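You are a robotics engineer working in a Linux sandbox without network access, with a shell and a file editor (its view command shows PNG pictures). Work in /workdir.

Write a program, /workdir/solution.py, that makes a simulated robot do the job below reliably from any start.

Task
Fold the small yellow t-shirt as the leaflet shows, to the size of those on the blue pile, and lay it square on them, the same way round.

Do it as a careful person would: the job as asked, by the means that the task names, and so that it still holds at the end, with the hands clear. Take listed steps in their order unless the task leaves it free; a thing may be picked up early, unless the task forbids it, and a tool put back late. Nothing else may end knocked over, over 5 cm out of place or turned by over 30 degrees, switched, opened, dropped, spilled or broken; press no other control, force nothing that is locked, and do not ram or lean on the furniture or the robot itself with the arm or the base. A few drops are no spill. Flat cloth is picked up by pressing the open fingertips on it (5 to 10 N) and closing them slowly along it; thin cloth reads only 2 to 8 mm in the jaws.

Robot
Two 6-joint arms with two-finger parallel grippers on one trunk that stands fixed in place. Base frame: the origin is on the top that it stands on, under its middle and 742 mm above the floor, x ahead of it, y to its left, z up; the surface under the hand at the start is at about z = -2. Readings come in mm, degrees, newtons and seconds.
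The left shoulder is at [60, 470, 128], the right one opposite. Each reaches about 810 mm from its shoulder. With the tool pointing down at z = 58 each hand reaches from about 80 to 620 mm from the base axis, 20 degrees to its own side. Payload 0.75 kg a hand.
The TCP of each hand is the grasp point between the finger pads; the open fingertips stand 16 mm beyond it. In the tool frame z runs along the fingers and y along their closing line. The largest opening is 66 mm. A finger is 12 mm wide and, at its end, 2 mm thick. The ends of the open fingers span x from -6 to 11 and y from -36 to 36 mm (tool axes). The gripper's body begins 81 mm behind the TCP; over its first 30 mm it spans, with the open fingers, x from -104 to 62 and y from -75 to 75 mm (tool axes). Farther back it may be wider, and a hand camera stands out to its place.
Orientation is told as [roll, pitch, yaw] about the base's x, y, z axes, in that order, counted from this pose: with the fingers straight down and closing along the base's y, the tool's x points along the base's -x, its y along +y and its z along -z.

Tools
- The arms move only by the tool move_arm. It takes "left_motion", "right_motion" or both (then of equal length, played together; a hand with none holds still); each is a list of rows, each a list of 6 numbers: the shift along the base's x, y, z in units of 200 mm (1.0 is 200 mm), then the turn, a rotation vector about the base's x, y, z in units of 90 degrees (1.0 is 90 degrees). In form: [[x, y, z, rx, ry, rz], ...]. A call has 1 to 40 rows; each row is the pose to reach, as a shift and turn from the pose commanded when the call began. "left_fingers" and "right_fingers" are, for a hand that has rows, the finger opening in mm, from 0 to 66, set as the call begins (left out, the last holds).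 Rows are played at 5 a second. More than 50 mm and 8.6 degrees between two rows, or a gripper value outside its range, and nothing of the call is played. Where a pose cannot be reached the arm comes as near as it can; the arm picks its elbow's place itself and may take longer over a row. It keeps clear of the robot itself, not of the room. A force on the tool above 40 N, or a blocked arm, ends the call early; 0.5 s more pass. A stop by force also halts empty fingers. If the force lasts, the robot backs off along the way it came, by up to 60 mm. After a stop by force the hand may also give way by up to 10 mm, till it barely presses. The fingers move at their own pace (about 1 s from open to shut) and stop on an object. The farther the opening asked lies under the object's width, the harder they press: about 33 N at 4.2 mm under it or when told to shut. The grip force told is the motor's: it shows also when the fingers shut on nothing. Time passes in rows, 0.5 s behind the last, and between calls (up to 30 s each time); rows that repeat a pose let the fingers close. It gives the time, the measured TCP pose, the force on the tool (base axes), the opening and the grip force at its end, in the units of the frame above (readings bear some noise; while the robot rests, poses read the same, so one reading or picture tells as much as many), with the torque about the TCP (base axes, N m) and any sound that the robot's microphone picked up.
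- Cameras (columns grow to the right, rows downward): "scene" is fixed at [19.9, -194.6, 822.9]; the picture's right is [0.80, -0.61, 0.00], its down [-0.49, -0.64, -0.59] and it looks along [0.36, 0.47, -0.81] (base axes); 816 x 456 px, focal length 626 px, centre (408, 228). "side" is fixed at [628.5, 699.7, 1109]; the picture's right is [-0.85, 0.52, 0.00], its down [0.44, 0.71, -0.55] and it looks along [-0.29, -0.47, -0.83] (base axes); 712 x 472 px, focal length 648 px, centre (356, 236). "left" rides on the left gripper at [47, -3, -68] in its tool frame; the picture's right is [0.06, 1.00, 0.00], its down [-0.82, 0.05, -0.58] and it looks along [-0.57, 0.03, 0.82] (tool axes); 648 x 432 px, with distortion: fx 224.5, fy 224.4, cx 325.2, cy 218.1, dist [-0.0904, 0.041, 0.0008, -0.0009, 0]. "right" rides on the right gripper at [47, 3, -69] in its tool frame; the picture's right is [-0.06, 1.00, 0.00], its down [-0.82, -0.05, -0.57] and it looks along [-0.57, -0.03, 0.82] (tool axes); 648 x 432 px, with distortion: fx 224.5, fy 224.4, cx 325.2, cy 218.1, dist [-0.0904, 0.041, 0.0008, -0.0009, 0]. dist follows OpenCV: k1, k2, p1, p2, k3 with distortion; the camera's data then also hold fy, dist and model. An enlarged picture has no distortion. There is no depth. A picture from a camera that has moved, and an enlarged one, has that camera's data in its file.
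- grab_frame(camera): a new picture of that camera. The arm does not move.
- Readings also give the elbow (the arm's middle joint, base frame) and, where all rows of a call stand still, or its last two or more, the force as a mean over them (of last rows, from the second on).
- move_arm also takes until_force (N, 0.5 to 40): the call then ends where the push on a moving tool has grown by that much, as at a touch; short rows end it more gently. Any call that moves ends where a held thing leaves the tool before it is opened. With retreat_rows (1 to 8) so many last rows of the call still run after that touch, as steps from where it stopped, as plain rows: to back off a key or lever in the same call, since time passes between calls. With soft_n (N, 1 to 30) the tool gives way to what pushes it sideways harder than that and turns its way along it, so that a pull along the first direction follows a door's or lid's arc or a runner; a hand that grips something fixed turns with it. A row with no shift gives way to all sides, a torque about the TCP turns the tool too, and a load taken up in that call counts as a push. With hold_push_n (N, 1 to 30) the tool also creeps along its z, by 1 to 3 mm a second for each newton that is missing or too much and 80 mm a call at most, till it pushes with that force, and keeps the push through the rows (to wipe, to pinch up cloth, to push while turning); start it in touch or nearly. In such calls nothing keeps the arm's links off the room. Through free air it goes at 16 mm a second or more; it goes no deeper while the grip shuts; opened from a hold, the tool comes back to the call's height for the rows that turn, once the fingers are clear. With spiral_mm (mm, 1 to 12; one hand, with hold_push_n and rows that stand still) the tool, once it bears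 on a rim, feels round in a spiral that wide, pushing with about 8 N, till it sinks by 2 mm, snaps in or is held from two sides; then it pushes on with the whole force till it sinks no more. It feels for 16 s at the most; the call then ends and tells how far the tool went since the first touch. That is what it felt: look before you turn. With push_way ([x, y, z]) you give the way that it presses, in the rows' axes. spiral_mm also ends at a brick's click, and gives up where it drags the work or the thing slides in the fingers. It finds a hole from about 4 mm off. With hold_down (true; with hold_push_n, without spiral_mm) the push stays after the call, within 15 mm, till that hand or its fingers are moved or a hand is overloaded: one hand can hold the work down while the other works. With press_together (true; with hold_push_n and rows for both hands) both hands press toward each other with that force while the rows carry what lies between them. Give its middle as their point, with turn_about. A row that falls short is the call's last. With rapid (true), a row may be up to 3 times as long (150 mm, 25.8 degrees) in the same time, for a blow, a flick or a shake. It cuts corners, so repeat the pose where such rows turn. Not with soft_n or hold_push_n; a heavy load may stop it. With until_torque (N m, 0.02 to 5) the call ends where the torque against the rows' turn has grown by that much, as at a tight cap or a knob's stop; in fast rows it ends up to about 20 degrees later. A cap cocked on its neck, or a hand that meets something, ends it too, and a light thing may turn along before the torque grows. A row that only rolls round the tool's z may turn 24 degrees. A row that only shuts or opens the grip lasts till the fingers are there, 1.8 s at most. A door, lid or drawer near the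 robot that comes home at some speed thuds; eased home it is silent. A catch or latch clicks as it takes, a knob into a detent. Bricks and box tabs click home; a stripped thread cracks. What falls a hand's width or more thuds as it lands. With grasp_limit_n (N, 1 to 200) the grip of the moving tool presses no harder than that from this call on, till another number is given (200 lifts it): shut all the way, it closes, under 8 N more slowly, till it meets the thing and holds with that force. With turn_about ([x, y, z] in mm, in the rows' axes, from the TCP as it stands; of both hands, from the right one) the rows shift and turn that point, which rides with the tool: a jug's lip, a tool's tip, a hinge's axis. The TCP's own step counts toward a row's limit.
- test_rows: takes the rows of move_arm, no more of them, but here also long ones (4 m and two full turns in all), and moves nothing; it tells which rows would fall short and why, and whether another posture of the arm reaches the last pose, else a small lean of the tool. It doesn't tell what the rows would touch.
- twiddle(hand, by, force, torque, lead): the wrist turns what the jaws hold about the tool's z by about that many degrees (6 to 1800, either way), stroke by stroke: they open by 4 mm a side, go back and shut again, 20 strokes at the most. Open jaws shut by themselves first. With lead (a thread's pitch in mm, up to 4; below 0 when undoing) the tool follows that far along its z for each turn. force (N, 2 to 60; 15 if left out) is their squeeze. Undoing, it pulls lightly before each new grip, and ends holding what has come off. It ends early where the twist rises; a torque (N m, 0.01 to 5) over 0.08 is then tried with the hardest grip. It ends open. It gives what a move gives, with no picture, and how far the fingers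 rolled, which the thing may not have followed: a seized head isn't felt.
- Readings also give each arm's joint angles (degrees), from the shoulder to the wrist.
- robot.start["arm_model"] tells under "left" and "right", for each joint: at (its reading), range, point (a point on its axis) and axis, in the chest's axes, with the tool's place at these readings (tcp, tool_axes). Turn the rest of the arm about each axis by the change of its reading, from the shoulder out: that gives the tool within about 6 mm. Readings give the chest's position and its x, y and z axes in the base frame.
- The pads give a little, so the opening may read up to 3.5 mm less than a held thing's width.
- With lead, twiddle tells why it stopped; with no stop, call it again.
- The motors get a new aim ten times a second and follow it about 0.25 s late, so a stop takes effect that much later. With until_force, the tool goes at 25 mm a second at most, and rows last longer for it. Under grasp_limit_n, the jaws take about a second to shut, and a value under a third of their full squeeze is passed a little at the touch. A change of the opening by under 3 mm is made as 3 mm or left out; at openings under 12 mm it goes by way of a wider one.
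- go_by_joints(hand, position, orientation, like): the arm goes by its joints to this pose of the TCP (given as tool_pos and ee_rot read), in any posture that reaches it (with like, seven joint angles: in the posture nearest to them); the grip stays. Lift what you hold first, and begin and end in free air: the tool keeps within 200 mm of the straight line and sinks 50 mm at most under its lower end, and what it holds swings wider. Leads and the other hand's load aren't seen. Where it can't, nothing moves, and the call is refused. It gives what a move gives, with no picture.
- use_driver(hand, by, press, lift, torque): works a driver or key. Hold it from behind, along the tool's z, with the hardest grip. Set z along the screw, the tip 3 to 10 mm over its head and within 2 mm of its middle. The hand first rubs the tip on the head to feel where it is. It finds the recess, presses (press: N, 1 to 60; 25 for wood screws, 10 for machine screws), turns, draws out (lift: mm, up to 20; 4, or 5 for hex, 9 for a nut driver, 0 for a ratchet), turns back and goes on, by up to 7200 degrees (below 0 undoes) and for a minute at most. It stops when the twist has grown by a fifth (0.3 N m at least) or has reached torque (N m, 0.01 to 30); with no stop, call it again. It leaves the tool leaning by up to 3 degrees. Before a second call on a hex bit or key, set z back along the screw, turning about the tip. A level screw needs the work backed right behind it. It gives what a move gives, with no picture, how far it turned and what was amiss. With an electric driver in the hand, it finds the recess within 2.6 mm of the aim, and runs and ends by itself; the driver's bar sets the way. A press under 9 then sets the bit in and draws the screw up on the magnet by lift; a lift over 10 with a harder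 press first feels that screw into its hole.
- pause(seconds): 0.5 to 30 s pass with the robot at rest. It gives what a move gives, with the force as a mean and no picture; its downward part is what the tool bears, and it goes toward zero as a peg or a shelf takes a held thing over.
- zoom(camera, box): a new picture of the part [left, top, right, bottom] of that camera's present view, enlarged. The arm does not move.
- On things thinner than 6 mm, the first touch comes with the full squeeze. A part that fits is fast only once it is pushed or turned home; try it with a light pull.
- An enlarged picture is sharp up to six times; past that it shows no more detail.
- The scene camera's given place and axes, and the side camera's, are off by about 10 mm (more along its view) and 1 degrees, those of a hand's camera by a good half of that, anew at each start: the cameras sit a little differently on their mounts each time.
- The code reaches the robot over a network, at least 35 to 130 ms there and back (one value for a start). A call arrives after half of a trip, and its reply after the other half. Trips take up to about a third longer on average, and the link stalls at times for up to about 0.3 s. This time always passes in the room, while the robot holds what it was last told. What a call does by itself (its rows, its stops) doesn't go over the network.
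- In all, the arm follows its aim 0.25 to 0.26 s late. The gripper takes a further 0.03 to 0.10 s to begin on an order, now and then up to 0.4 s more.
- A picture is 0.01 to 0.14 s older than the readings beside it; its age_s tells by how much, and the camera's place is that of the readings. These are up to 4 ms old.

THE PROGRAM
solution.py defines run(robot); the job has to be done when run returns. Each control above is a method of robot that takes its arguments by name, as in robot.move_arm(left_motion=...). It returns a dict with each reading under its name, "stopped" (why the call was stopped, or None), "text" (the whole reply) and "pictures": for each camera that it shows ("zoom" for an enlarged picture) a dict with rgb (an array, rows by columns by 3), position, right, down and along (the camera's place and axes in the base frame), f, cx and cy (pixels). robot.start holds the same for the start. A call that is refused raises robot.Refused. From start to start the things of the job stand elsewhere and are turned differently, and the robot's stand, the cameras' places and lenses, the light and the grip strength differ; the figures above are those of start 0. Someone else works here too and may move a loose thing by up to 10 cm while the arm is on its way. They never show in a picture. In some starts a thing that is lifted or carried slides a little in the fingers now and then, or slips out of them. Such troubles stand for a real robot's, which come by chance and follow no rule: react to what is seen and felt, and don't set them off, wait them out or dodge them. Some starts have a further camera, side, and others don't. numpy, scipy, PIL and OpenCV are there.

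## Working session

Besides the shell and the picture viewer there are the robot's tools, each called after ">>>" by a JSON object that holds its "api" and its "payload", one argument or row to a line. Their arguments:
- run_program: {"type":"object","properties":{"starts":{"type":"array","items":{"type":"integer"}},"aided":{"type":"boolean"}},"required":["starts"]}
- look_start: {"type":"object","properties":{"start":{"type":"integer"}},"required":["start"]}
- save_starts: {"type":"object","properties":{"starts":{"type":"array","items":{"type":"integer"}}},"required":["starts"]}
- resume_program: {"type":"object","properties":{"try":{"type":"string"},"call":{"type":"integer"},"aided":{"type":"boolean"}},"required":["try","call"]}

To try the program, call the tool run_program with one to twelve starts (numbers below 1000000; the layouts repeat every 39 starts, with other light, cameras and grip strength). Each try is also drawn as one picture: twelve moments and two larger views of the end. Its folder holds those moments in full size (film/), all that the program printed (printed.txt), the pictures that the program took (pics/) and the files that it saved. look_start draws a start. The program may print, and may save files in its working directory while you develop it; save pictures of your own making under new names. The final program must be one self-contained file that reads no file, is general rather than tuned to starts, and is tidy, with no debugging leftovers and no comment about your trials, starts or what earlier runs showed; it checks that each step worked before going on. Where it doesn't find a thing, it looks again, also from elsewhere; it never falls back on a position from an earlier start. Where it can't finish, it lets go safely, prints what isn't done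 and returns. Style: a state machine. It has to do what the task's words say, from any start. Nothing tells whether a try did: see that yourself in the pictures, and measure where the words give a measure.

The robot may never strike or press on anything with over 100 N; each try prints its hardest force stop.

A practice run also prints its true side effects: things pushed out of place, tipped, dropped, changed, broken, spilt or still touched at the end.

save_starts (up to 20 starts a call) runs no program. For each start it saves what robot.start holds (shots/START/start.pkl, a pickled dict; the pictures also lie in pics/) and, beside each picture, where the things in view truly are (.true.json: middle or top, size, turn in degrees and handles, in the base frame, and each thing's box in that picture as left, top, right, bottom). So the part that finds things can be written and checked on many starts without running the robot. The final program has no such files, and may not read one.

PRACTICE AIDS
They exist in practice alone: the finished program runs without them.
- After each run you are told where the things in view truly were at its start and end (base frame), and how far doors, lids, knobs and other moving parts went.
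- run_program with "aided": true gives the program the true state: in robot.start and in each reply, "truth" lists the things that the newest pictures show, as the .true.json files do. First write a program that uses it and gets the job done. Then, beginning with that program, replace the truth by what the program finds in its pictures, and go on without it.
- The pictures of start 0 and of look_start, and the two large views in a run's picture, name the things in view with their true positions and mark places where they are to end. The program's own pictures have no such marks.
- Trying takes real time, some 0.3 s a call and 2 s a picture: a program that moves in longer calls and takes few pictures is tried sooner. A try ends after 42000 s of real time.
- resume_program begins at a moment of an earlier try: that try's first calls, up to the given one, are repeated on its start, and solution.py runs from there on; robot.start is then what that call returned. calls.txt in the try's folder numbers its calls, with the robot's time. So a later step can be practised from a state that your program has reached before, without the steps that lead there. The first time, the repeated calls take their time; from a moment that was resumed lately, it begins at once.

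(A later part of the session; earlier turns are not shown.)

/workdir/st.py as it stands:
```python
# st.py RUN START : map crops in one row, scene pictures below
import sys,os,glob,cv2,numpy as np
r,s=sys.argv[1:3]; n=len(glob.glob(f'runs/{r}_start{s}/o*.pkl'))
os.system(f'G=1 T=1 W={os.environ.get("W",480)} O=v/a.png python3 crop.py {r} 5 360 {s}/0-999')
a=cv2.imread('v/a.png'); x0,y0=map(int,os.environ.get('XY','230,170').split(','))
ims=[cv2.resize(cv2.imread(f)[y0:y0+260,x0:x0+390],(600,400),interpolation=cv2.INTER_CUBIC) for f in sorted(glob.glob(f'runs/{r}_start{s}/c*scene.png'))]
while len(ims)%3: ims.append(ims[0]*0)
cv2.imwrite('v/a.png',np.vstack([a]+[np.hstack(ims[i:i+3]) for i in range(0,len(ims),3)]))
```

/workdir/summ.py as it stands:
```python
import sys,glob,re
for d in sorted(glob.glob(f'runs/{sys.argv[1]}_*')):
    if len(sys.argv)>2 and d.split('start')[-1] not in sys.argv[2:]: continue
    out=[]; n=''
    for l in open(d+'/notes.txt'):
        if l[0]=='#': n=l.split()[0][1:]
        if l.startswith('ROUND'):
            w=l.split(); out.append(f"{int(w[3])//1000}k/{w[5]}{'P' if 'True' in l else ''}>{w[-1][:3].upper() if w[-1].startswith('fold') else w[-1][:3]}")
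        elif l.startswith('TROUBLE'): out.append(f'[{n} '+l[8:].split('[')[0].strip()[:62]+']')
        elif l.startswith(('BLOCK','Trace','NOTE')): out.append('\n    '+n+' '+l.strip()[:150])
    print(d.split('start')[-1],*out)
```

>>> {"api": "run_program", "payload": {
  "starts": [1327,1330,1332,1333,1337,1338,1346,1347,1350,1326,1328,1342],
  "aided": true
}}

```text
start 1327: the program ran to its end; ended at 294 s after 201 calls; force stops 0; side effects: none; picture: runs/021_start1327/film.png
truly, at the start (base frame, mm): small yellow t-shirt middle [271.0, 56.0, 17.0], its own corners (two of the hem, then the upper outer ends) [[223.0, 28.0, -2.0], [275.0, 63.0, -4.0], [311.0, -2.0, -4.0], [215.0, 166.0, -4.0]], the middle of its top edge [313.0, 96.0, -3.0], 22% lying open; leaflet middle [564.0, -31.0, 127.0], turned -97.0 degrees; folded blue t-shirt middle [107.0, -246.0, 26.0], turned -86.0 degrees; folded blue t-shirt middle [106.0, -257.0, 5.0], turned -89.0 degrees
truly, at the end (base frame, mm): small yellow t-shirt middle [72.0, -187.0, 41.0], its own corners (two of the hem, then the upper outer ends) [[181.0, -177.0, 47.0], [187.0, -274.0, 50.0], [36.0, -142.0, 13.0], [76.0, -145.0, 9.0]], the middle of its top edge [45.0, -60.0, -4.0], 29% lying open; folded blue t-shirt middle [94.0, -255.0, 26.0], turned -83.0 degrees; folded blue t-shirt middle [106.0, -257.0, 5.0], turned -89.0 degrees
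t1: the arms can do it in none of the ways
t2: the hands cannot get at the shirt where it lies

start 1330: the program ran to its end; ended at 320 s after 210 calls; force stops 0; side effects: none; picture: runs/021_start1330/film.png
truly, at the start (base frame, mm): small yellow t-shirt middle [246.0, 32.0, 15.0], its own corners (two of the hem, then the upper outer ends) [[191.0, 19.0, -4.0], [251.0, 37.0, -5.0], [265.0, -36.0, -6.0], [226.0, 153.0, -5.0]], the middle of its top edge [298.0, 57.0, -5.0], 22% lying open; leaflet middle [492.0, 9.0, 126.0], turned -102.0 degrees; folded blue t-shirt middle [123.0, -211.0, 24.0], turned -83.0 degrees; folded blue t-shirt middle [125.0, -213.0, 3.0], turned -85.0 degrees
truly, at the end (base frame, mm): small yellow t-shirt middle [187.0, -216.0, 46.0], its own corners (two of the hem, then the upper outer ends) [[299.0, -186.0, 18.0], [281.0, -216.0, 46.0], [220.0, -275.0, 50.0], [148.0, -135.0, 46.0]], the middle of its top edge [272.0, -168.0, 45.0], 24% lying open; folded blue t-shirt middle [161.0, -205.0, 24.0], turned -82.0 degrees; folded blue t-shirt middle [162.0, -209.0, 3.0], turned -84.0 degrees

start 1332: the program ran to its end; ended at 363 s after 226 calls; force stops 0; side effects: none; picture: runs/021_start1332/film.png
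truly, at the start (base frame, mm): small yellow t-shirt middle [264.0, 90.0, 21.0], its own corners (two of the hem, then the upper outer ends) [[218.0, 59.0, 3.0], [267.0, 97.0, 1.0], [307.0, 35.0, 1.0], [201.0, 196.0, 1.0]], the middle of its top edge [303.0, 133.0, 1.0], 22% lying open; folded blue t-shirt middle [263.0, -234.0, 31.0], turned -97.0 degrees; folded blue t-shirt middle [261.0, -248.0, 10.0], turned -100.0 degrees; leaflet middle [611.0, 92.0, 132.0], turned -101.0 degrees
truly, at the end (base frame, mm): small yellow t-shirt middle [280.0, 207.0, 15.0], its own corners (two of the hem, then the upper outer ends) [[181.0, 4.0, 1.0], [244.0, 10.0, 23.0], [220.0, 262.0, 12.0], [272.0, 184.0, 1.0]], the middle of its top edge [322.0, 401.0, 1.0], 33% lying open; folded blue t-shirt middle [263.0, -234.0, 31.0], turned -97.0 degrees; folded blue t-shirt middle [261.0, -248.0, 10.0], turned -100.0 degrees
fold_hem: stopped in row 4 (right hand): the arm was blocked (hand on

start 1333: the program ran to its end; ended at 405 s after 264 calls; force stops 0; side effects: none; picture: runs/021_start1333/film.png
truly, at the start (base frame, mm): small yellow t-shirt middle [195.0, 42.0, 14.0], its own corners (two of the hem, then the upper outer ends) [[152.0, 7.0, -5.0], [197.0, 49.0, -6.0], [242.0, -10.0, -6.0], [124.0, 143.0, -6.0]], the middle of its top edge [230.0, 88.0, -6.0], 22% lying open; leaflet middle [447.0, 73.0, 125.0], turned -103.0 degrees; folded blue t-shirt middle [89.0, -189.0, 24.0], turned -77.0 degrees; folded blue t-shirt middle [92.0, -193.0, 3.0], turned -79.0 degrees
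truly, at the end (base frame, mm): small yellow t-shirt middle [230.0, -57.0, 7.0], its own corners (two of the hem, then the upper outer ends) [[217.0, -135.0, -6.0], [183.0, -307.0, 10.0], [360.0, -130.0, -7.0], [144.0, 191.0, 12.0]], the middle of its top edge [345.0, 69.0, -1.0], 50% lying open; folded blue t-shirt middle [56.0, -232.0, 24.0], turned -105.0 degrees; folded blue t-shirt middle [77.0, -215.0, 3.0], turned -88.0 degrees; leaflet middle [449.0, 67.0, 125.0], turned -102.0 degrees
carry_to_pile: the pile is not found

start 1337: the program ran to its end; ended at 293 s after 205 calls; force stops 0; side effects: none; picture: runs/021_start1337/film.png
truly, at the start (base frame, mm): small yellow t-shirt middle [325.0, 40.0, 16.0], its own corners (two of the hem, then the upper outer ends) [[272.0, 23.0, -3.0], [330.0, 45.0, -4.0], [350.0, -26.0, -5.0], [296.0, 160.0, -4.0]], the middle of its top edge [375.0, 69.0, -4.0], 22% lying open; folded blue t-shirt middle [206.0, -255.0, 25.0], turned -80.0 degrees; folded blue t-shirt middle [208.0, -257.0, 4.0], turned -82.0 degrees; leaflet middle [609.0, -68.0, 127.0], turned -74.0 degrees
truly, at the end (base frame, mm): small yellow t-shirt middle [280.0, 97.0, -1.0], its own corners (two of the hem, then the upper outer ends) [[502.0, -54.0, -4.0], [495.0, 235.0, 3.0], [180.0, 334.0, -3.0], [208.0, -84.0, -5.0]], the middle of its top edge [85.0, 95.0, -4.0], 90% lying open; folded blue t-shirt middle [206.0, -255.0, 25.0], turned -80.0 degrees; folded blue t-shirt middle [208.0, -257.0, 4.0], turned -82.0 degrees

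start 1338: the program ran to its end; ended at 296 s after 194 calls; force stops 0; side effects: none; picture: runs/021_start1338/film.png
truly, at the start (base frame, mm): small yellow t-shirt middle [225.0, 131.0, 21.0], its own corners (two of the hem, then the upper outer ends) [[176.0, 105.0, 2.0], [229.0, 137.0, 1.0], [262.0, 72.0, 0.0], [174.0, 243.0, 1.0]], the middle of its top edge [269.0, 169.0, 1.0], 21% lying open; leaflet middle [586.0, 136.0, 132.0], turned -85.0 degrees; folded blue t-shirt middle [165.0, -208.0, 30.0], turned -92.0 degrees; folded blue t-shirt middle [164.0, -217.0, 9.0], turned -95.0 degrees
truly, at the end (base frame, mm): small yellow t-shirt middle [200.0, -188.0, 53.0], its own corners (two of the hem, then the upper outer ends) [[314.0, -125.0, 55.0], [320.0, -196.0, 36.0], [211.0, -122.0, 57.0], [213.0, -230.0, 51.0]], the middle of its top edge [291.0, -159.0, 52.0], 25% lying open; folded blue t-shirt middle [189.0, -172.0, 30.0], turned -88.0 degrees; folded blue t-shirt middle [190.0, -179.0, 9.0], turned -91.0 degrees

start 1346: the program ran to its end; ended at 354 s after 254 calls; force stops 0; side effects: none; picture: runs/021_start1346/film.png
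truly, at the start (base frame, mm): small yellow t-shirt middle [204.0, 126.0, 21.0], its own corners (two of the hem, then the upper outer ends) [[151.0, 110.0, 2.0], [209.0, 131.0, 1.0], [228.0, 59.0, 1.0], [177.0, 246.0, 1.0]], the middle of its top edge [255.0, 154.0, 1.0], 22% lying open; leaflet middle [481.0, 126.0, 132.0], turned -103.0 degrees; folded blue t-shirt middle [153.0, -246.0, 31.0], turned -105.0 degrees; folded blue t-shirt middle [149.0, -252.0, 10.0], turned -107.0 degrees
truly, at the end (base frame, mm): small yellow t-shirt middle [114.0, -242.0, 42.0], its own corners (two of the hem, then the upper outer ends) [[272.0, -246.0, 65.0], [235.0, -293.0, 64.0], [34.0, -247.0, 18.0], [96.0, -136.0, 6.0]], the middle of its top edge [-17.0, -185.0, 1.0], 34% lying open; folded blue t-shirt middle [168.0, -266.0, 31.0], turned -83.0 degrees; folded blue t-shirt middle [168.0, -273.0, 10.0], turned -87.0 degrees; leaflet middle [486.0, 123.0, 132.0], turned -103.0 degrees
t2: the hands cannot get at the shirt where it lies

start 1347: the program ran to its end; ended at 352 s after 249 calls; force stops 0; side effects: none; picture: runs/021_start1347/film.png
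truly, at the start (base frame, mm): small yellow t-shirt middle [275.0, 84.0, 13.0], its own corners (two of the hem, then the upper outer ends) [[224.0, 62.0, -6.0], [279.0, 90.0, -8.0], [307.0, 22.0, -8.0], [233.0, 200.0, -8.0]], the middle of its top edge [322.0, 118.0, -7.0], 22% lying open; leaflet middle [556.0, 101.0, 123.0], turned -86.0 degrees; folded blue t-shirt middle [263.0, -245.0, 22.0], turned -99.0 degrees; folded blue t-shirt middle [260.0, -257.0, 1.0], turned -102.0 degrees
truly, at the end (base frame, mm): small yellow t-shirt middle [295.0, -238.0, 45.0], its own corners (two of the hem, then the upper outer ends) [[379.0, -282.0, 45.0], [350.0, -324.0, 46.0], [284.0, -277.0, 49.0], [301.0, -287.0, 42.0]], the middle of its top edge [358.0, -304.0, 51.0], 25% lying open; folded blue t-shirt middle [304.0, -243.0, 22.0], turned -118.0 degrees; folded blue t-shirt middle [296.0, -244.0, 1.0], turned -120.0 degrees
t3: the left hand did not get there
t2: the hands cannot get at the shirt where it lies

start 1350: the program ran to its end; ended at 340 s after 236 calls; force stops 0; side effects: none; picture: runs/021_start1350/film.png
truly, at the start (base frame, mm): small yellow t-shirt middle [140.0, 145.0, 21.0], its own corners (two of the hem, then the upper outer ends) [[86.0, 130.0, 2.0], [145.0, 150.0, 0.0], [163.0, 79.0, 0.0], [114.0, 266.0, 0.0]], the middle of its top edge [191.0, 173.0, 1.0], 22% lying open
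truly, at the end (base frame, mm): small yellow t-shirt middle [96.0, -132.0, 42.0], its own corners (two of the hem, then the upper outer ends) [[173.0, -176.0, 62.0], [104.0, -298.0, 45.0], [126.0, -79.0, 23.0], [33.0, -52.0, 17.0]], the middle of its top edge [159.0, -8.0, 0.0], 30% lying open; folded blue t-shirt middle [65.0, -190.0, 30.0], turned -102.0 degrees; folded blue t-shirt middle [61.0, -202.0, 9.0], turned -104.0 degrees
t2: the hands cannot get at the shirt where it lies
t1: the arms can do it in none of the ways

start 1326: the program ran to its end; ended at 257 s after 178 calls; force stops 0; side effects: none; picture: runs/021_start1326/film.png
truly, at the start (base frame, mm): small yellow t-shirt middle [314.0, 142.0, 20.0], its own corners (two of the hem, then the upper outer ends) [[269.0, 108.0, 1.0], [317.0, 148.0, 0.0], [359.0, 88.0, -1.0], [247.0, 245.0, -1.0]], the middle of its top edge [351.0, 186.0, 0.0], 22% lying open; folded blue t-shirt middle [251.0, -131.0, 29.0], turned -92.0 degrees; folded blue t-shirt middle [249.0, -141.0, 8.0], turned -95.0 degrees; leaflet middle [580.0, 76.0, 131.0], turned -99.0 degrees
truly, at the end (base frame, mm): small yellow t-shirt middle [260.0, 260.0, 4.0], its own corners (two of the hem, then the upper outer ends) [[417.0, 61.0, 6.0], [485.0, 377.0, 5.0], [231.0, 502.0, 27.0], [119.0, 42.0, 8.0]], the middle of its top edge [250.0, 267.0, 4.0], 71% lying open; folded blue t-shirt middle [251.0, -131.0, 29.0], turned -92.0 degrees; folded blue t-shirt middle [249.0, -141.0, 8.0], turned -95.0 degrees

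start 1328: the program ran to its end; ended at 301 s after 214 calls; force stops 0; side effects: none; picture: runs/021_start1328/film.png
truly, at the start (base frame, mm): small yellow t-shirt middle [124.0, -120.0, 18.0], its own corners (two of the hem, then the upper outer ends) [[180.0, -112.0, -1.0], [119.0, -124.0, -2.0], [110.0, -51.0, -3.0], [135.0, -243.0, -2.0]], the middle of its top edge [71.0, -141.0, -2.0], 22% lying open; folded blue t-shirt middle [212.0, 210.0, 27.0], turned 82.0 degrees; folded blue t-shirt middle [215.0, 220.0, 6.0], turned 80.0 degrees
truly, at the end (base frame, mm): small yellow t-shirt middle [273.0, -110.0, 2.0], its own corners (two of the hem, then the upper outer ends) [[306.0, -389.0, 23.0], [237.0, -100.0, 8.0], [421.0, 115.0, -2.0], [45.0, -191.0, 1.0]], the middle of its top edge [178.0, 33.0, -2.0], 72% lying open; folded blue t-shirt middle [212.0, 210.0, 27.0], turned 82.0 degrees; folded blue t-shirt middle [215.0, 220.0, 6.0], turned 80.0 degrees
fold_side: stopped in row 4 (left hand): the arm was blocked (arm near

start 1342: the program ran to its end; ended at 330 s after 222 calls; force stops 0; side effects: none; picture: runs/021_start1342/film.png
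truly, at the start (base frame, mm): small yellow t-shirt middle [138.0, -112.0, 13.0], its own corners (two of the hem, then the upper outer ends) [[192.0, -101.0, -6.0], [132.0, -117.0, -7.0], [120.0, -44.0, -8.0], [154.0, -234.0, -7.0]], the middle of its top edge [85.0, -136.0, -7.0], 22% lying open; folded blue t-shirt middle [154.0, 226.0, 22.0], turned 62.0 degrees; folded blue t-shirt middle [160.0, 227.0, 1.0], turned 60.0 degrees
truly, at the end (base frame, mm): small yellow t-shirt middle [256.0, -116.0, -4.0], its own corners (two of the hem, then the upper outer ends) [[93.0, 87.0, -7.0], [28.0, -212.0, 4.0], [288.0, -381.0, 0.0], [406.0, 100.0, 5.0]], the middle of its top edge [272.0, -118.0, -3.0], 75% lying open; folded blue t-shirt middle [147.0, 243.0, 22.0], turned 67.0 degrees; folded blue t-shirt middle [152.0, 248.0, 1.0], turned 65.0 degrees
carry_to_pile: the left hand did not get there
```

```bash
cd /workdir && sed -i 's/\[:150\]/.replace("  "," ").replace("  "," ")[:150]/' summ.py && python3 summ.py 021
```

```text
1326 
     NOTE first 2 opening 54 stroke False ['t2', 't1'] 31k/0.0>str 71k/0.76>spr 94k/0.6P>spr 83k/0.82>spr 61k/0.66>spr 56k/0.78>str 45k/0.0>spr 90k/0.47>spr 90k/0.47>fin
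1327 
     NOTE first 0 opening 38 stroke False ['t1', 't2'] 30k/0.0>str 69k/0.0P>spr 108k/0.98>lay 137k/0.93>FOL 
    115 NOTE side [1] [81 79 88 86 86 86 87] [-149 -154 -153 -156 -199 -193 -162] [ 0 433] 
    119 NOTE slide [504. 98.2] 179 to [488. -45.8] 179 
    122 NOTE side [1] [90 80 88 86 86 87 86] [-151 -158 -154 -156 -218 -247 -171] [ -4 432] 
    134 NOTE side [ 1 -1] [78 73 81 82 82 82 80] [-69 -71 -79 -82 -81 -84 -86] [ 0 429] 
    146 NOTE slide [491.9 -32.3] 178 to [507.9 -32.3] 178 
    146 BLOCK strip [491. -34.2] 177.5 [429.5 163. 4.9 13.4] 
    165 BLOCK packet [307.7 -32.8] 174.8 [219.2 172.1 4.1 5.9] 
    167 BLOCK laid [ 52.3 155.2] -64.3 [291.4 177.3 12.6 49.1] 
    167 NOTE blue [([94, -255, 26], -83), ([106, -257, 5], -89)] 
    167 NOTE t1 [167 t1 the arms can do it in none of the ways] 
    171 BLOCK laid [ 53.2 154.3] -64.5 [290.2 176.6 12.1 48.9] 
    171 NOTE blue [([94, -255, 26], -83), ([106, -257, 5], -89)] 
    171 NOTE t2 [171 t2 the hands cannot get at the shirt where it lies] 
    175 BLOCK laid [ 53.2 154.2] -64.0 [290.1 177.2 11.7 50.1] 
    175 NOTE blue [([94, -255, 26], -83), ([106, -257, 5], -89)]
1328 
     NOTE first 0 opening 38 stroke True ['t2', 't1'] 28k/0.0>str 38k/0.0>spr 104k/0.99>lay 141k/0.94>FOL 
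    115 NOTE side [1] [87 79 83 81 81 79 79] [-145 -147 -144 -139 -184 -229 -163] [ -2 433] 
    120 NOTE slide [ 32.5 -61.7] -13 to [ 64.5 -13.7] -13 
    129 NOTE side [1] [76 80 81 81 80 77 75] [-121 -146 -144 -141 -187 -220 -169] [ -8 405] [139 fold_side stopped in row 4 (left hand): the arm was blocked (a] 64k/0.0>spr 53k/0.47>spr 46k/0.0>str 48k/0.0>spr 48k/0.0>fin
1330 
     NOTE first 2 opening 54 stroke False ['t1', 't2'] 29k/0.0>str 67k/0.0P>spr 100k/0.99>lay 142k/0.98>FOL 
    110 NOTE side [1] [84 84 86 86 84 86 84] [-155 -152 -155 -156 -215 -214 -164] [ -7 431] 
    114 NOTE slide [466.5 145.4] -174 to [490.5 33.4] -174 
    120 NOTE side [1] [83 88 87 86 86 87 87] [-154 -154 -157 -158 -228 -231 -169] [ -3 436] 
    132 NOTE side [ 1 -1] [73 77 76 76 78 81 81] [-77 -76 -77 -76 -78 -81 -80] [-12 438] 
    136 NOTE slide [496.1 46.4] -174 to [470.8 66. ] -189 
    139 NOTE side [ 1 -1] [72 75 77 77 77 81 82] [-77 -74 -76 -76 -78 -81 -82] [-12 434] 
    151 NOTE slide [474.1 66.7] -189 to [514.1 66.7] -189 
    151 BLOCK strip [475.4 66.4] 171.3 [435.9 153.7 11.4 7.1] 
    171 BLOCK packet [301.3 106.2] 172.9 [216.1 162.7 4.8 5.3] 
    173 BLOCK laid [14.1 -9.6] 2.0 [210.3 171.8 3.5 8.3] 
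    173 NOTE blue [([123, -211, 24], -83), ([125, -213, 3], -85)] 
    173 NOTE t1 
    179 BLOCK laid [ 11.3 -11.2] 1.6 [212.9 169.7 3.3 7.3] 
    179 NOTE blue [([123, -211, 24], -83), ([125, -213, 3], -85)] 
    179 NOTE t2 
    184 BLOCK laid [ 78.5 -20.3] 4.5 [204.3 172.5 2.7 6.9] 
    184 NOTE blue [([161, -205, 24], -82), ([162, -209, 3], -84)]
1332 
     NOTE first 3 opening 38 stroke True ['t1', 't2'] 30k/0.0>str 44k/0.0>spr 94k/0.89>lay 125k/0.77>spr 88k/0.0>spr 93k/0.96>lay 135k/0.88>FOL 
    157 NOTE side [1] [ 74 84 89 89 85 93 101] [-149 -153 -152 -161 -204 -209 -177] [-10 440] 
    162 NOTE slide [489.9 102.9] -176 to [478.2 -59.6] -186 
    168 NOTE side [1] [ 75 88 86 88 89 108 112] [-152 -146 -153 -161 -216 -218 -186] [-10 458] 
    184 NOTE side [ 1 -1] [ 67 84 85 83 81 101 105] [ -89 -88 -83 -82 -143 -134 -100] [ -7 457] 
    197 NOTE side [ 1 -1] [ 56 71 76 75 77 120 112] [-60 -92 -69 -73 -79 -83 -92] [ -6 455] 
    202 NOTE slide [475.5 -62.8] -184 to [473.7 71.8] -189 
    205 NOTE side [ 1 -1] [ 72 78 81 78 90 124 102] [-73 -84 -68 -75 -82 -88 -95] [ -6 431] 
    214 BLOCK strip [469.1 72. ] 173.0 [429.8 159.7 49.5 13.5] [214 fold_hem stopped in row 4 (right hand): the arm was blocked (h] 38k/0.93>str 38k/0.93>fin
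1333 
     NOTE first 0 opening 54 stroke True ['t1', 't2'] 30k/0.0>str 68k/0.0>spr 85k/0.47P>spr 99k/0.99>lay 135k/0.98>FOL 
    136 NOTE side [1] [85 81 83 85 84 82 79] [-149 -149 -149 -148 -191 -179 -150] [ -3 433] 
    140 NOTE slide [470.3 123.1] 178 to [471.9 -67.6] 183 
    146 NOTE side [1] [80 84 85 83 81 82 79] [-149 -150 -151 -149 -214 -225 -140] [ -9 430] 
    161 NOTE side [ 1 -1] [77 79 82 83 82 84 78] [-57 -64 -81 -81 -83 -89 -89] [ -8 423] 
    165 NOTE slide [470.8 -70.2] 172 to [443.7 88.5] 167 
    174 NOTE side [ 1 -1] [75 78 81 83 83 82 81] [-56 -66 -81 -79 -86 -92 -97] [-10 422] 
    190 NOTE slide [456.6 94.6] 174 to [512.6 94.6] 174 
    190 BLOCK strip [458.9 86.4] 172.1 [424.7 164.5 9.7 20.4] [196 carry_to_pile the pile is not found] 38k/0.95>str 63k/0.76>str 51k/0.0>spr 51k/0.0>fin
1337 
     NOTE first 2 opening 38 stroke False ['t3', 't2'] 30k/0.0>str 58k/0.18>spr 82k/0.71>spr 57k/0.64>spr 50k/0.41P>str 53k/0.0>spr 88k/0.42>spr 102k/0.99>lay 102k/0.99>fin
1338 
     NOTE first 0 opening 54 stroke False ['t3', 't2'] 30k/0.0>str 57k/0.0>spr 99k/0.15P>spr 99k/0.94>lay 138k/0.92>FOL 
    118 NOTE side [1] [86 88 90 90 87 86 86] [-154 -160 -161 -154 -203 -191 -171] [ -5 433] 
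    123 NOTE slide [458.9 179.7] -173 to [490.7 2.3] -178 
    126 NOTE side [1] [90 89 87 89 88 88 87] [-152 -159 -157 -159 -226 -255 -177] [ -4 437] 
    137 NOTE side [ 1 -1] [89 85 80 77 75 76 72] [-81 -80 -80 -78 -76 -76 -73] [ -5 429] 
    141 NOTE slide [495.8 20.6] -172 to [445. 70.8] -192 
    144 NOTE side [ 1 -1] [82 81 80 79 76 76 76] [-83 -83 -82 -78 -75 -75 -76] [ -5 433] 
    156 NOTE slide [452.1 67.6] -190 to [508.1 67.6] -190 
    156 BLOCK strip [450.8 68.4] 170.3 [432.4 156. 7.8 5.1] 
    177 BLOCK packet [295.5 93.7] 166.6 [221.5 164. 12.9 8.6] 
    179 BLOCK laid [ 9.6 -34. ] 11.4 [214.5 168. 4.7 6.1] 
    179 NOTE blue [([167, -209, 30], -92), ([165, -217, 9], -95)] 
    179 NOTE t3 
    188 BLOCK laid [-26.6 13.7] 6.6 [220.5 167.1 5.9 6.1] 
    188 NOTE blue [([143, -171, 30], -95), ([141, -182, 9], -97)] 
    188 NOTE t2 
    193 BLOCK laid [49.1 4.4] 12.8 [219.4 169.5 4.1 7. ] 
    193 NOTE blue [([189, -172, 30], -88), ([190, -179, 9], -91)]
1342 
     NOTE first 0 opening 54 stroke True ['t2', 't1'] 31k/0.0>str 49k/0.0>spr 104k/0.9>lay 137k/0.93>FOL 
    102 NOTE side [1] [82 84 85 84 83 84 83] [-147 -149 -149 -151 -194 -189 -156] [ -3 426] 
    107 NOTE slide [ 45.2 -70.9] -5 to [ 65.1 -13.9] -10 
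    113 NOTE side [1] [72 82 84 84 84 84 82] [-146 -148 -148 -150 -201 -212 -161] [ -5 409] 
    126 NOTE side [ 1 -1] [71 80 84 87 87 87 86] [-84 -78 -80 -86 -86 -89 -89] [ -3 412] 
    137 NOTE slide [ 62.1 -11. ] -13 to [ 6.1 -3. ] -13 
    137 BLOCK strip [ 62.1 -10.8] -12.9 [412.6 171.8 4.4 14.4] 
    155 BLOCK packet [197.9 -55. ] -11.9 [234.4 178.9 4.1 5.6] [155 carry_to_pile the left hand did not get there] 19k/0.0>str 40k/0.57P>str 49k/0.0>spr 102k/0.39>spr 102k/0.39>fin
1346 
     NOTE first 2 opening 38 stroke True ['t3', 't2'] 30k/0.0>str 63k/0.0>spr 95k/0.44P>spr 110k/1.0>lay 139k/0.99>FOL 
    141 NOTE side [1] [87 86 86 82 86 94 98] [-153 -152 -154 -153 -210 -189 -159] [-13 429] 
    145 NOTE slide [484.5 79. ] -182 to [492.5 -41. ] -182 
    148 NOTE side [1] [92 88 88 83 83 92 98] [-159 -162 -156 -157 -216 -247 -177] [ -4 433] 
    159 NOTE side [ 1 -1] [82 79 82 82 80 88 94] [-80 -82 -81 -81 -80 -84 -81] [ -3 439] 
    164 NOTE slide [498.9 -33.7] -183 to [473.1 68.9] -188 
    173 NOTE side [ 1 -1] [79 80 84 81 82 89 93] [-78 -76 -83 -85 -82 -84 -78] [ -1 426] 
    186 NOTE slide [469.9 73.2] -187 to [509.9 81.2] -187 
    186 BLOCK strip [469.5 74.5] 173.7 [426.1 166.7 9.9 10.8] 
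    213 BLOCK packet [299.5 106.9] 172.6 [217.2 174.8 4.7 5.7] 
    215 BLOCK laid [-10.3 135.7] -39.6 [321. 173.3 11.7 44.2] 
    215 NOTE blue [([153, -246, 31], -105), ([149, -252, 10], -107)] 
    215 NOTE t3 
    224 BLOCK laid [-60. 13.] -4.8 [325.6 173. 9.6 20.5] 
    224 NOTE blue [([168, -266, 31], -83), ([168, -273, 10], -87)] 
    224 NOTE t2 [224 t2 the hands cannot get at the shirt where it lies] 
    228 BLOCK laid [-59.6 11.8] -4.6 [325. 172.7 9.8 23.1] 
    228 NOTE blue [([168, -266, 31], -83), ([168, -273, 10], -87)]
1347 
     NOTE first 3 opening 54 stroke True ['t3', 't2'] 29k/0.0>str 58k/0.0>spr 90k/0.46P>spr 112k/0.99>lay 140k/0.97>FOL 
    137 NOTE side [1] [ 87 88 85 87 87 106 86] [-159 -151 -159 -168 -223 -216 -175] [ -7 437] 
    151 NOTE side [1] [78 82 87 83 80 82 78] [-155 -153 -147 -143 -170 -186 -151] [-15 438] 
    155 NOTE slide [493. 68.] 173 to [488.1 -42.9] 178 
    158 NOTE side [1] [75 83 86 83 83 82 80] [-155 -162 -151 -146 -185 -214 -178] [-10 435] 
    170 NOTE side [ 1 -1] [64 76 81 81 82 82 84] [ -79 -80 -79 -82 -82 -109 -89] [-13 433] 
    180 NOTE side [ 1 -1] [67 76 82 81 81 81 81] [-77 -79 -80 -83 -82 -80 -78] [-13 433] 
    191 NOTE slide [481.7 -30.2] 177 to [505.7 -30.2] 177 
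    191 BLOCK strip [481.5 -30.6] 176.6 [433.7 160.9 13.3 13.1] 
    210 BLOCK packet [303.9 -9.9] -178.6 [222.4 165.9 2.9 3. ] 
    212 BLOCK laid [50.3 49.3] -20.6 [212.8 174.9 1.8 6.4] 
    212 NOTE blue [([303, -239, 22], -117), ([296, -241, 1], -120)] 
    212 NOTE t3 [214 t3 the left hand did not get there] 
    219 BLOCK laid [49.6 43.1] -19.0 [210.3 171.2 5.4 6.5] 
    219 NOTE blue [([304, -243, 22], -118), ([296, -244, 1], -120)] 
    219 NOTE t2 [219 t2 the hands cannot get at the shirt where it lies] 
    223 BLOCK laid [49.6 42.3] -18.9 [210.2 170.6 5.5 6.1] 
    223 NOTE blue [([304, -243, 22], -118), ([296, -244, 1], -120)]
1350 
     NOTE first 0 opening 38 stroke False ['t2', 't1'] 30k/0.0>str 56k/0.0>spr 99k/0.53P>spr 106k/0.94>lay 136k/0.88>FOL 
    134 NOTE side [1] [85 86 87 87 86 88 86] [-148 -154 -156 -159 -192 -197 -163] [ -2 433] 
    139 NOTE slide [466.8 159.7] -170 to [483.3 22.3] -175 
    145 NOTE side [1] [87 88 88 88 88 88 85] [-150 -156 -158 -159 -220 -242 -173] [ -4 434] 
    158 NOTE side [ 1 -1] [77 79 79 79 75 85 72] [-86 -83 -78 -76 -77 -80 -82] [ -3 430] 
    162 NOTE slide [482. 42.] -170 to [449.6 84.2] -190 
    168 NOTE side [ 1 -1] [78 80 79 77 73 80 72] [-83 -80 -77 -77 -77 -79 -70] [ -2 429] 
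    181 NOTE slide [453.2 89.9] -188 to [509.2 89.9] -188 
    181 BLOCK strip [452.6 89.1] 171.5 [428.5 155.4 7.1 9.3] 
    200 BLOCK packet [292.8 119.9] 173.4 [219.2 167.8 7.8 9.5] 
    202 BLOCK laid [147.2 173.2] -86.5 [265.8 169.6 29.2 44.3] 
    202 NOTE blue [([65, -190, 30], -102), ([61, -202, 9], -104)] 
    202 NOTE t2 [202 t2 the hands cannot get at the shirt where it lies] 
    206 BLOCK laid [147.3 171.1] -86.6 [264.6 169.8 29.8 44.6] 
    206 NOTE blue [([65, -190, 30], -102), ([61, -202, 9], -104)] 
    206 NOTE t1 [206 t1 the arms can do it in none of the ways] 
    210 BLOCK laid [146.1 172.2] -86.5 [266.7 167.8 29.4 43.4] 
    210 NOTE blue [([65, -190, 30], -102), ([61, -202, 9], -104)]
```

```bash
cd /workdir && python3 st.py 021 1330 && cp v/a.png v/b.png && python3 st.py 021 1327
```

```text
(no output)
```

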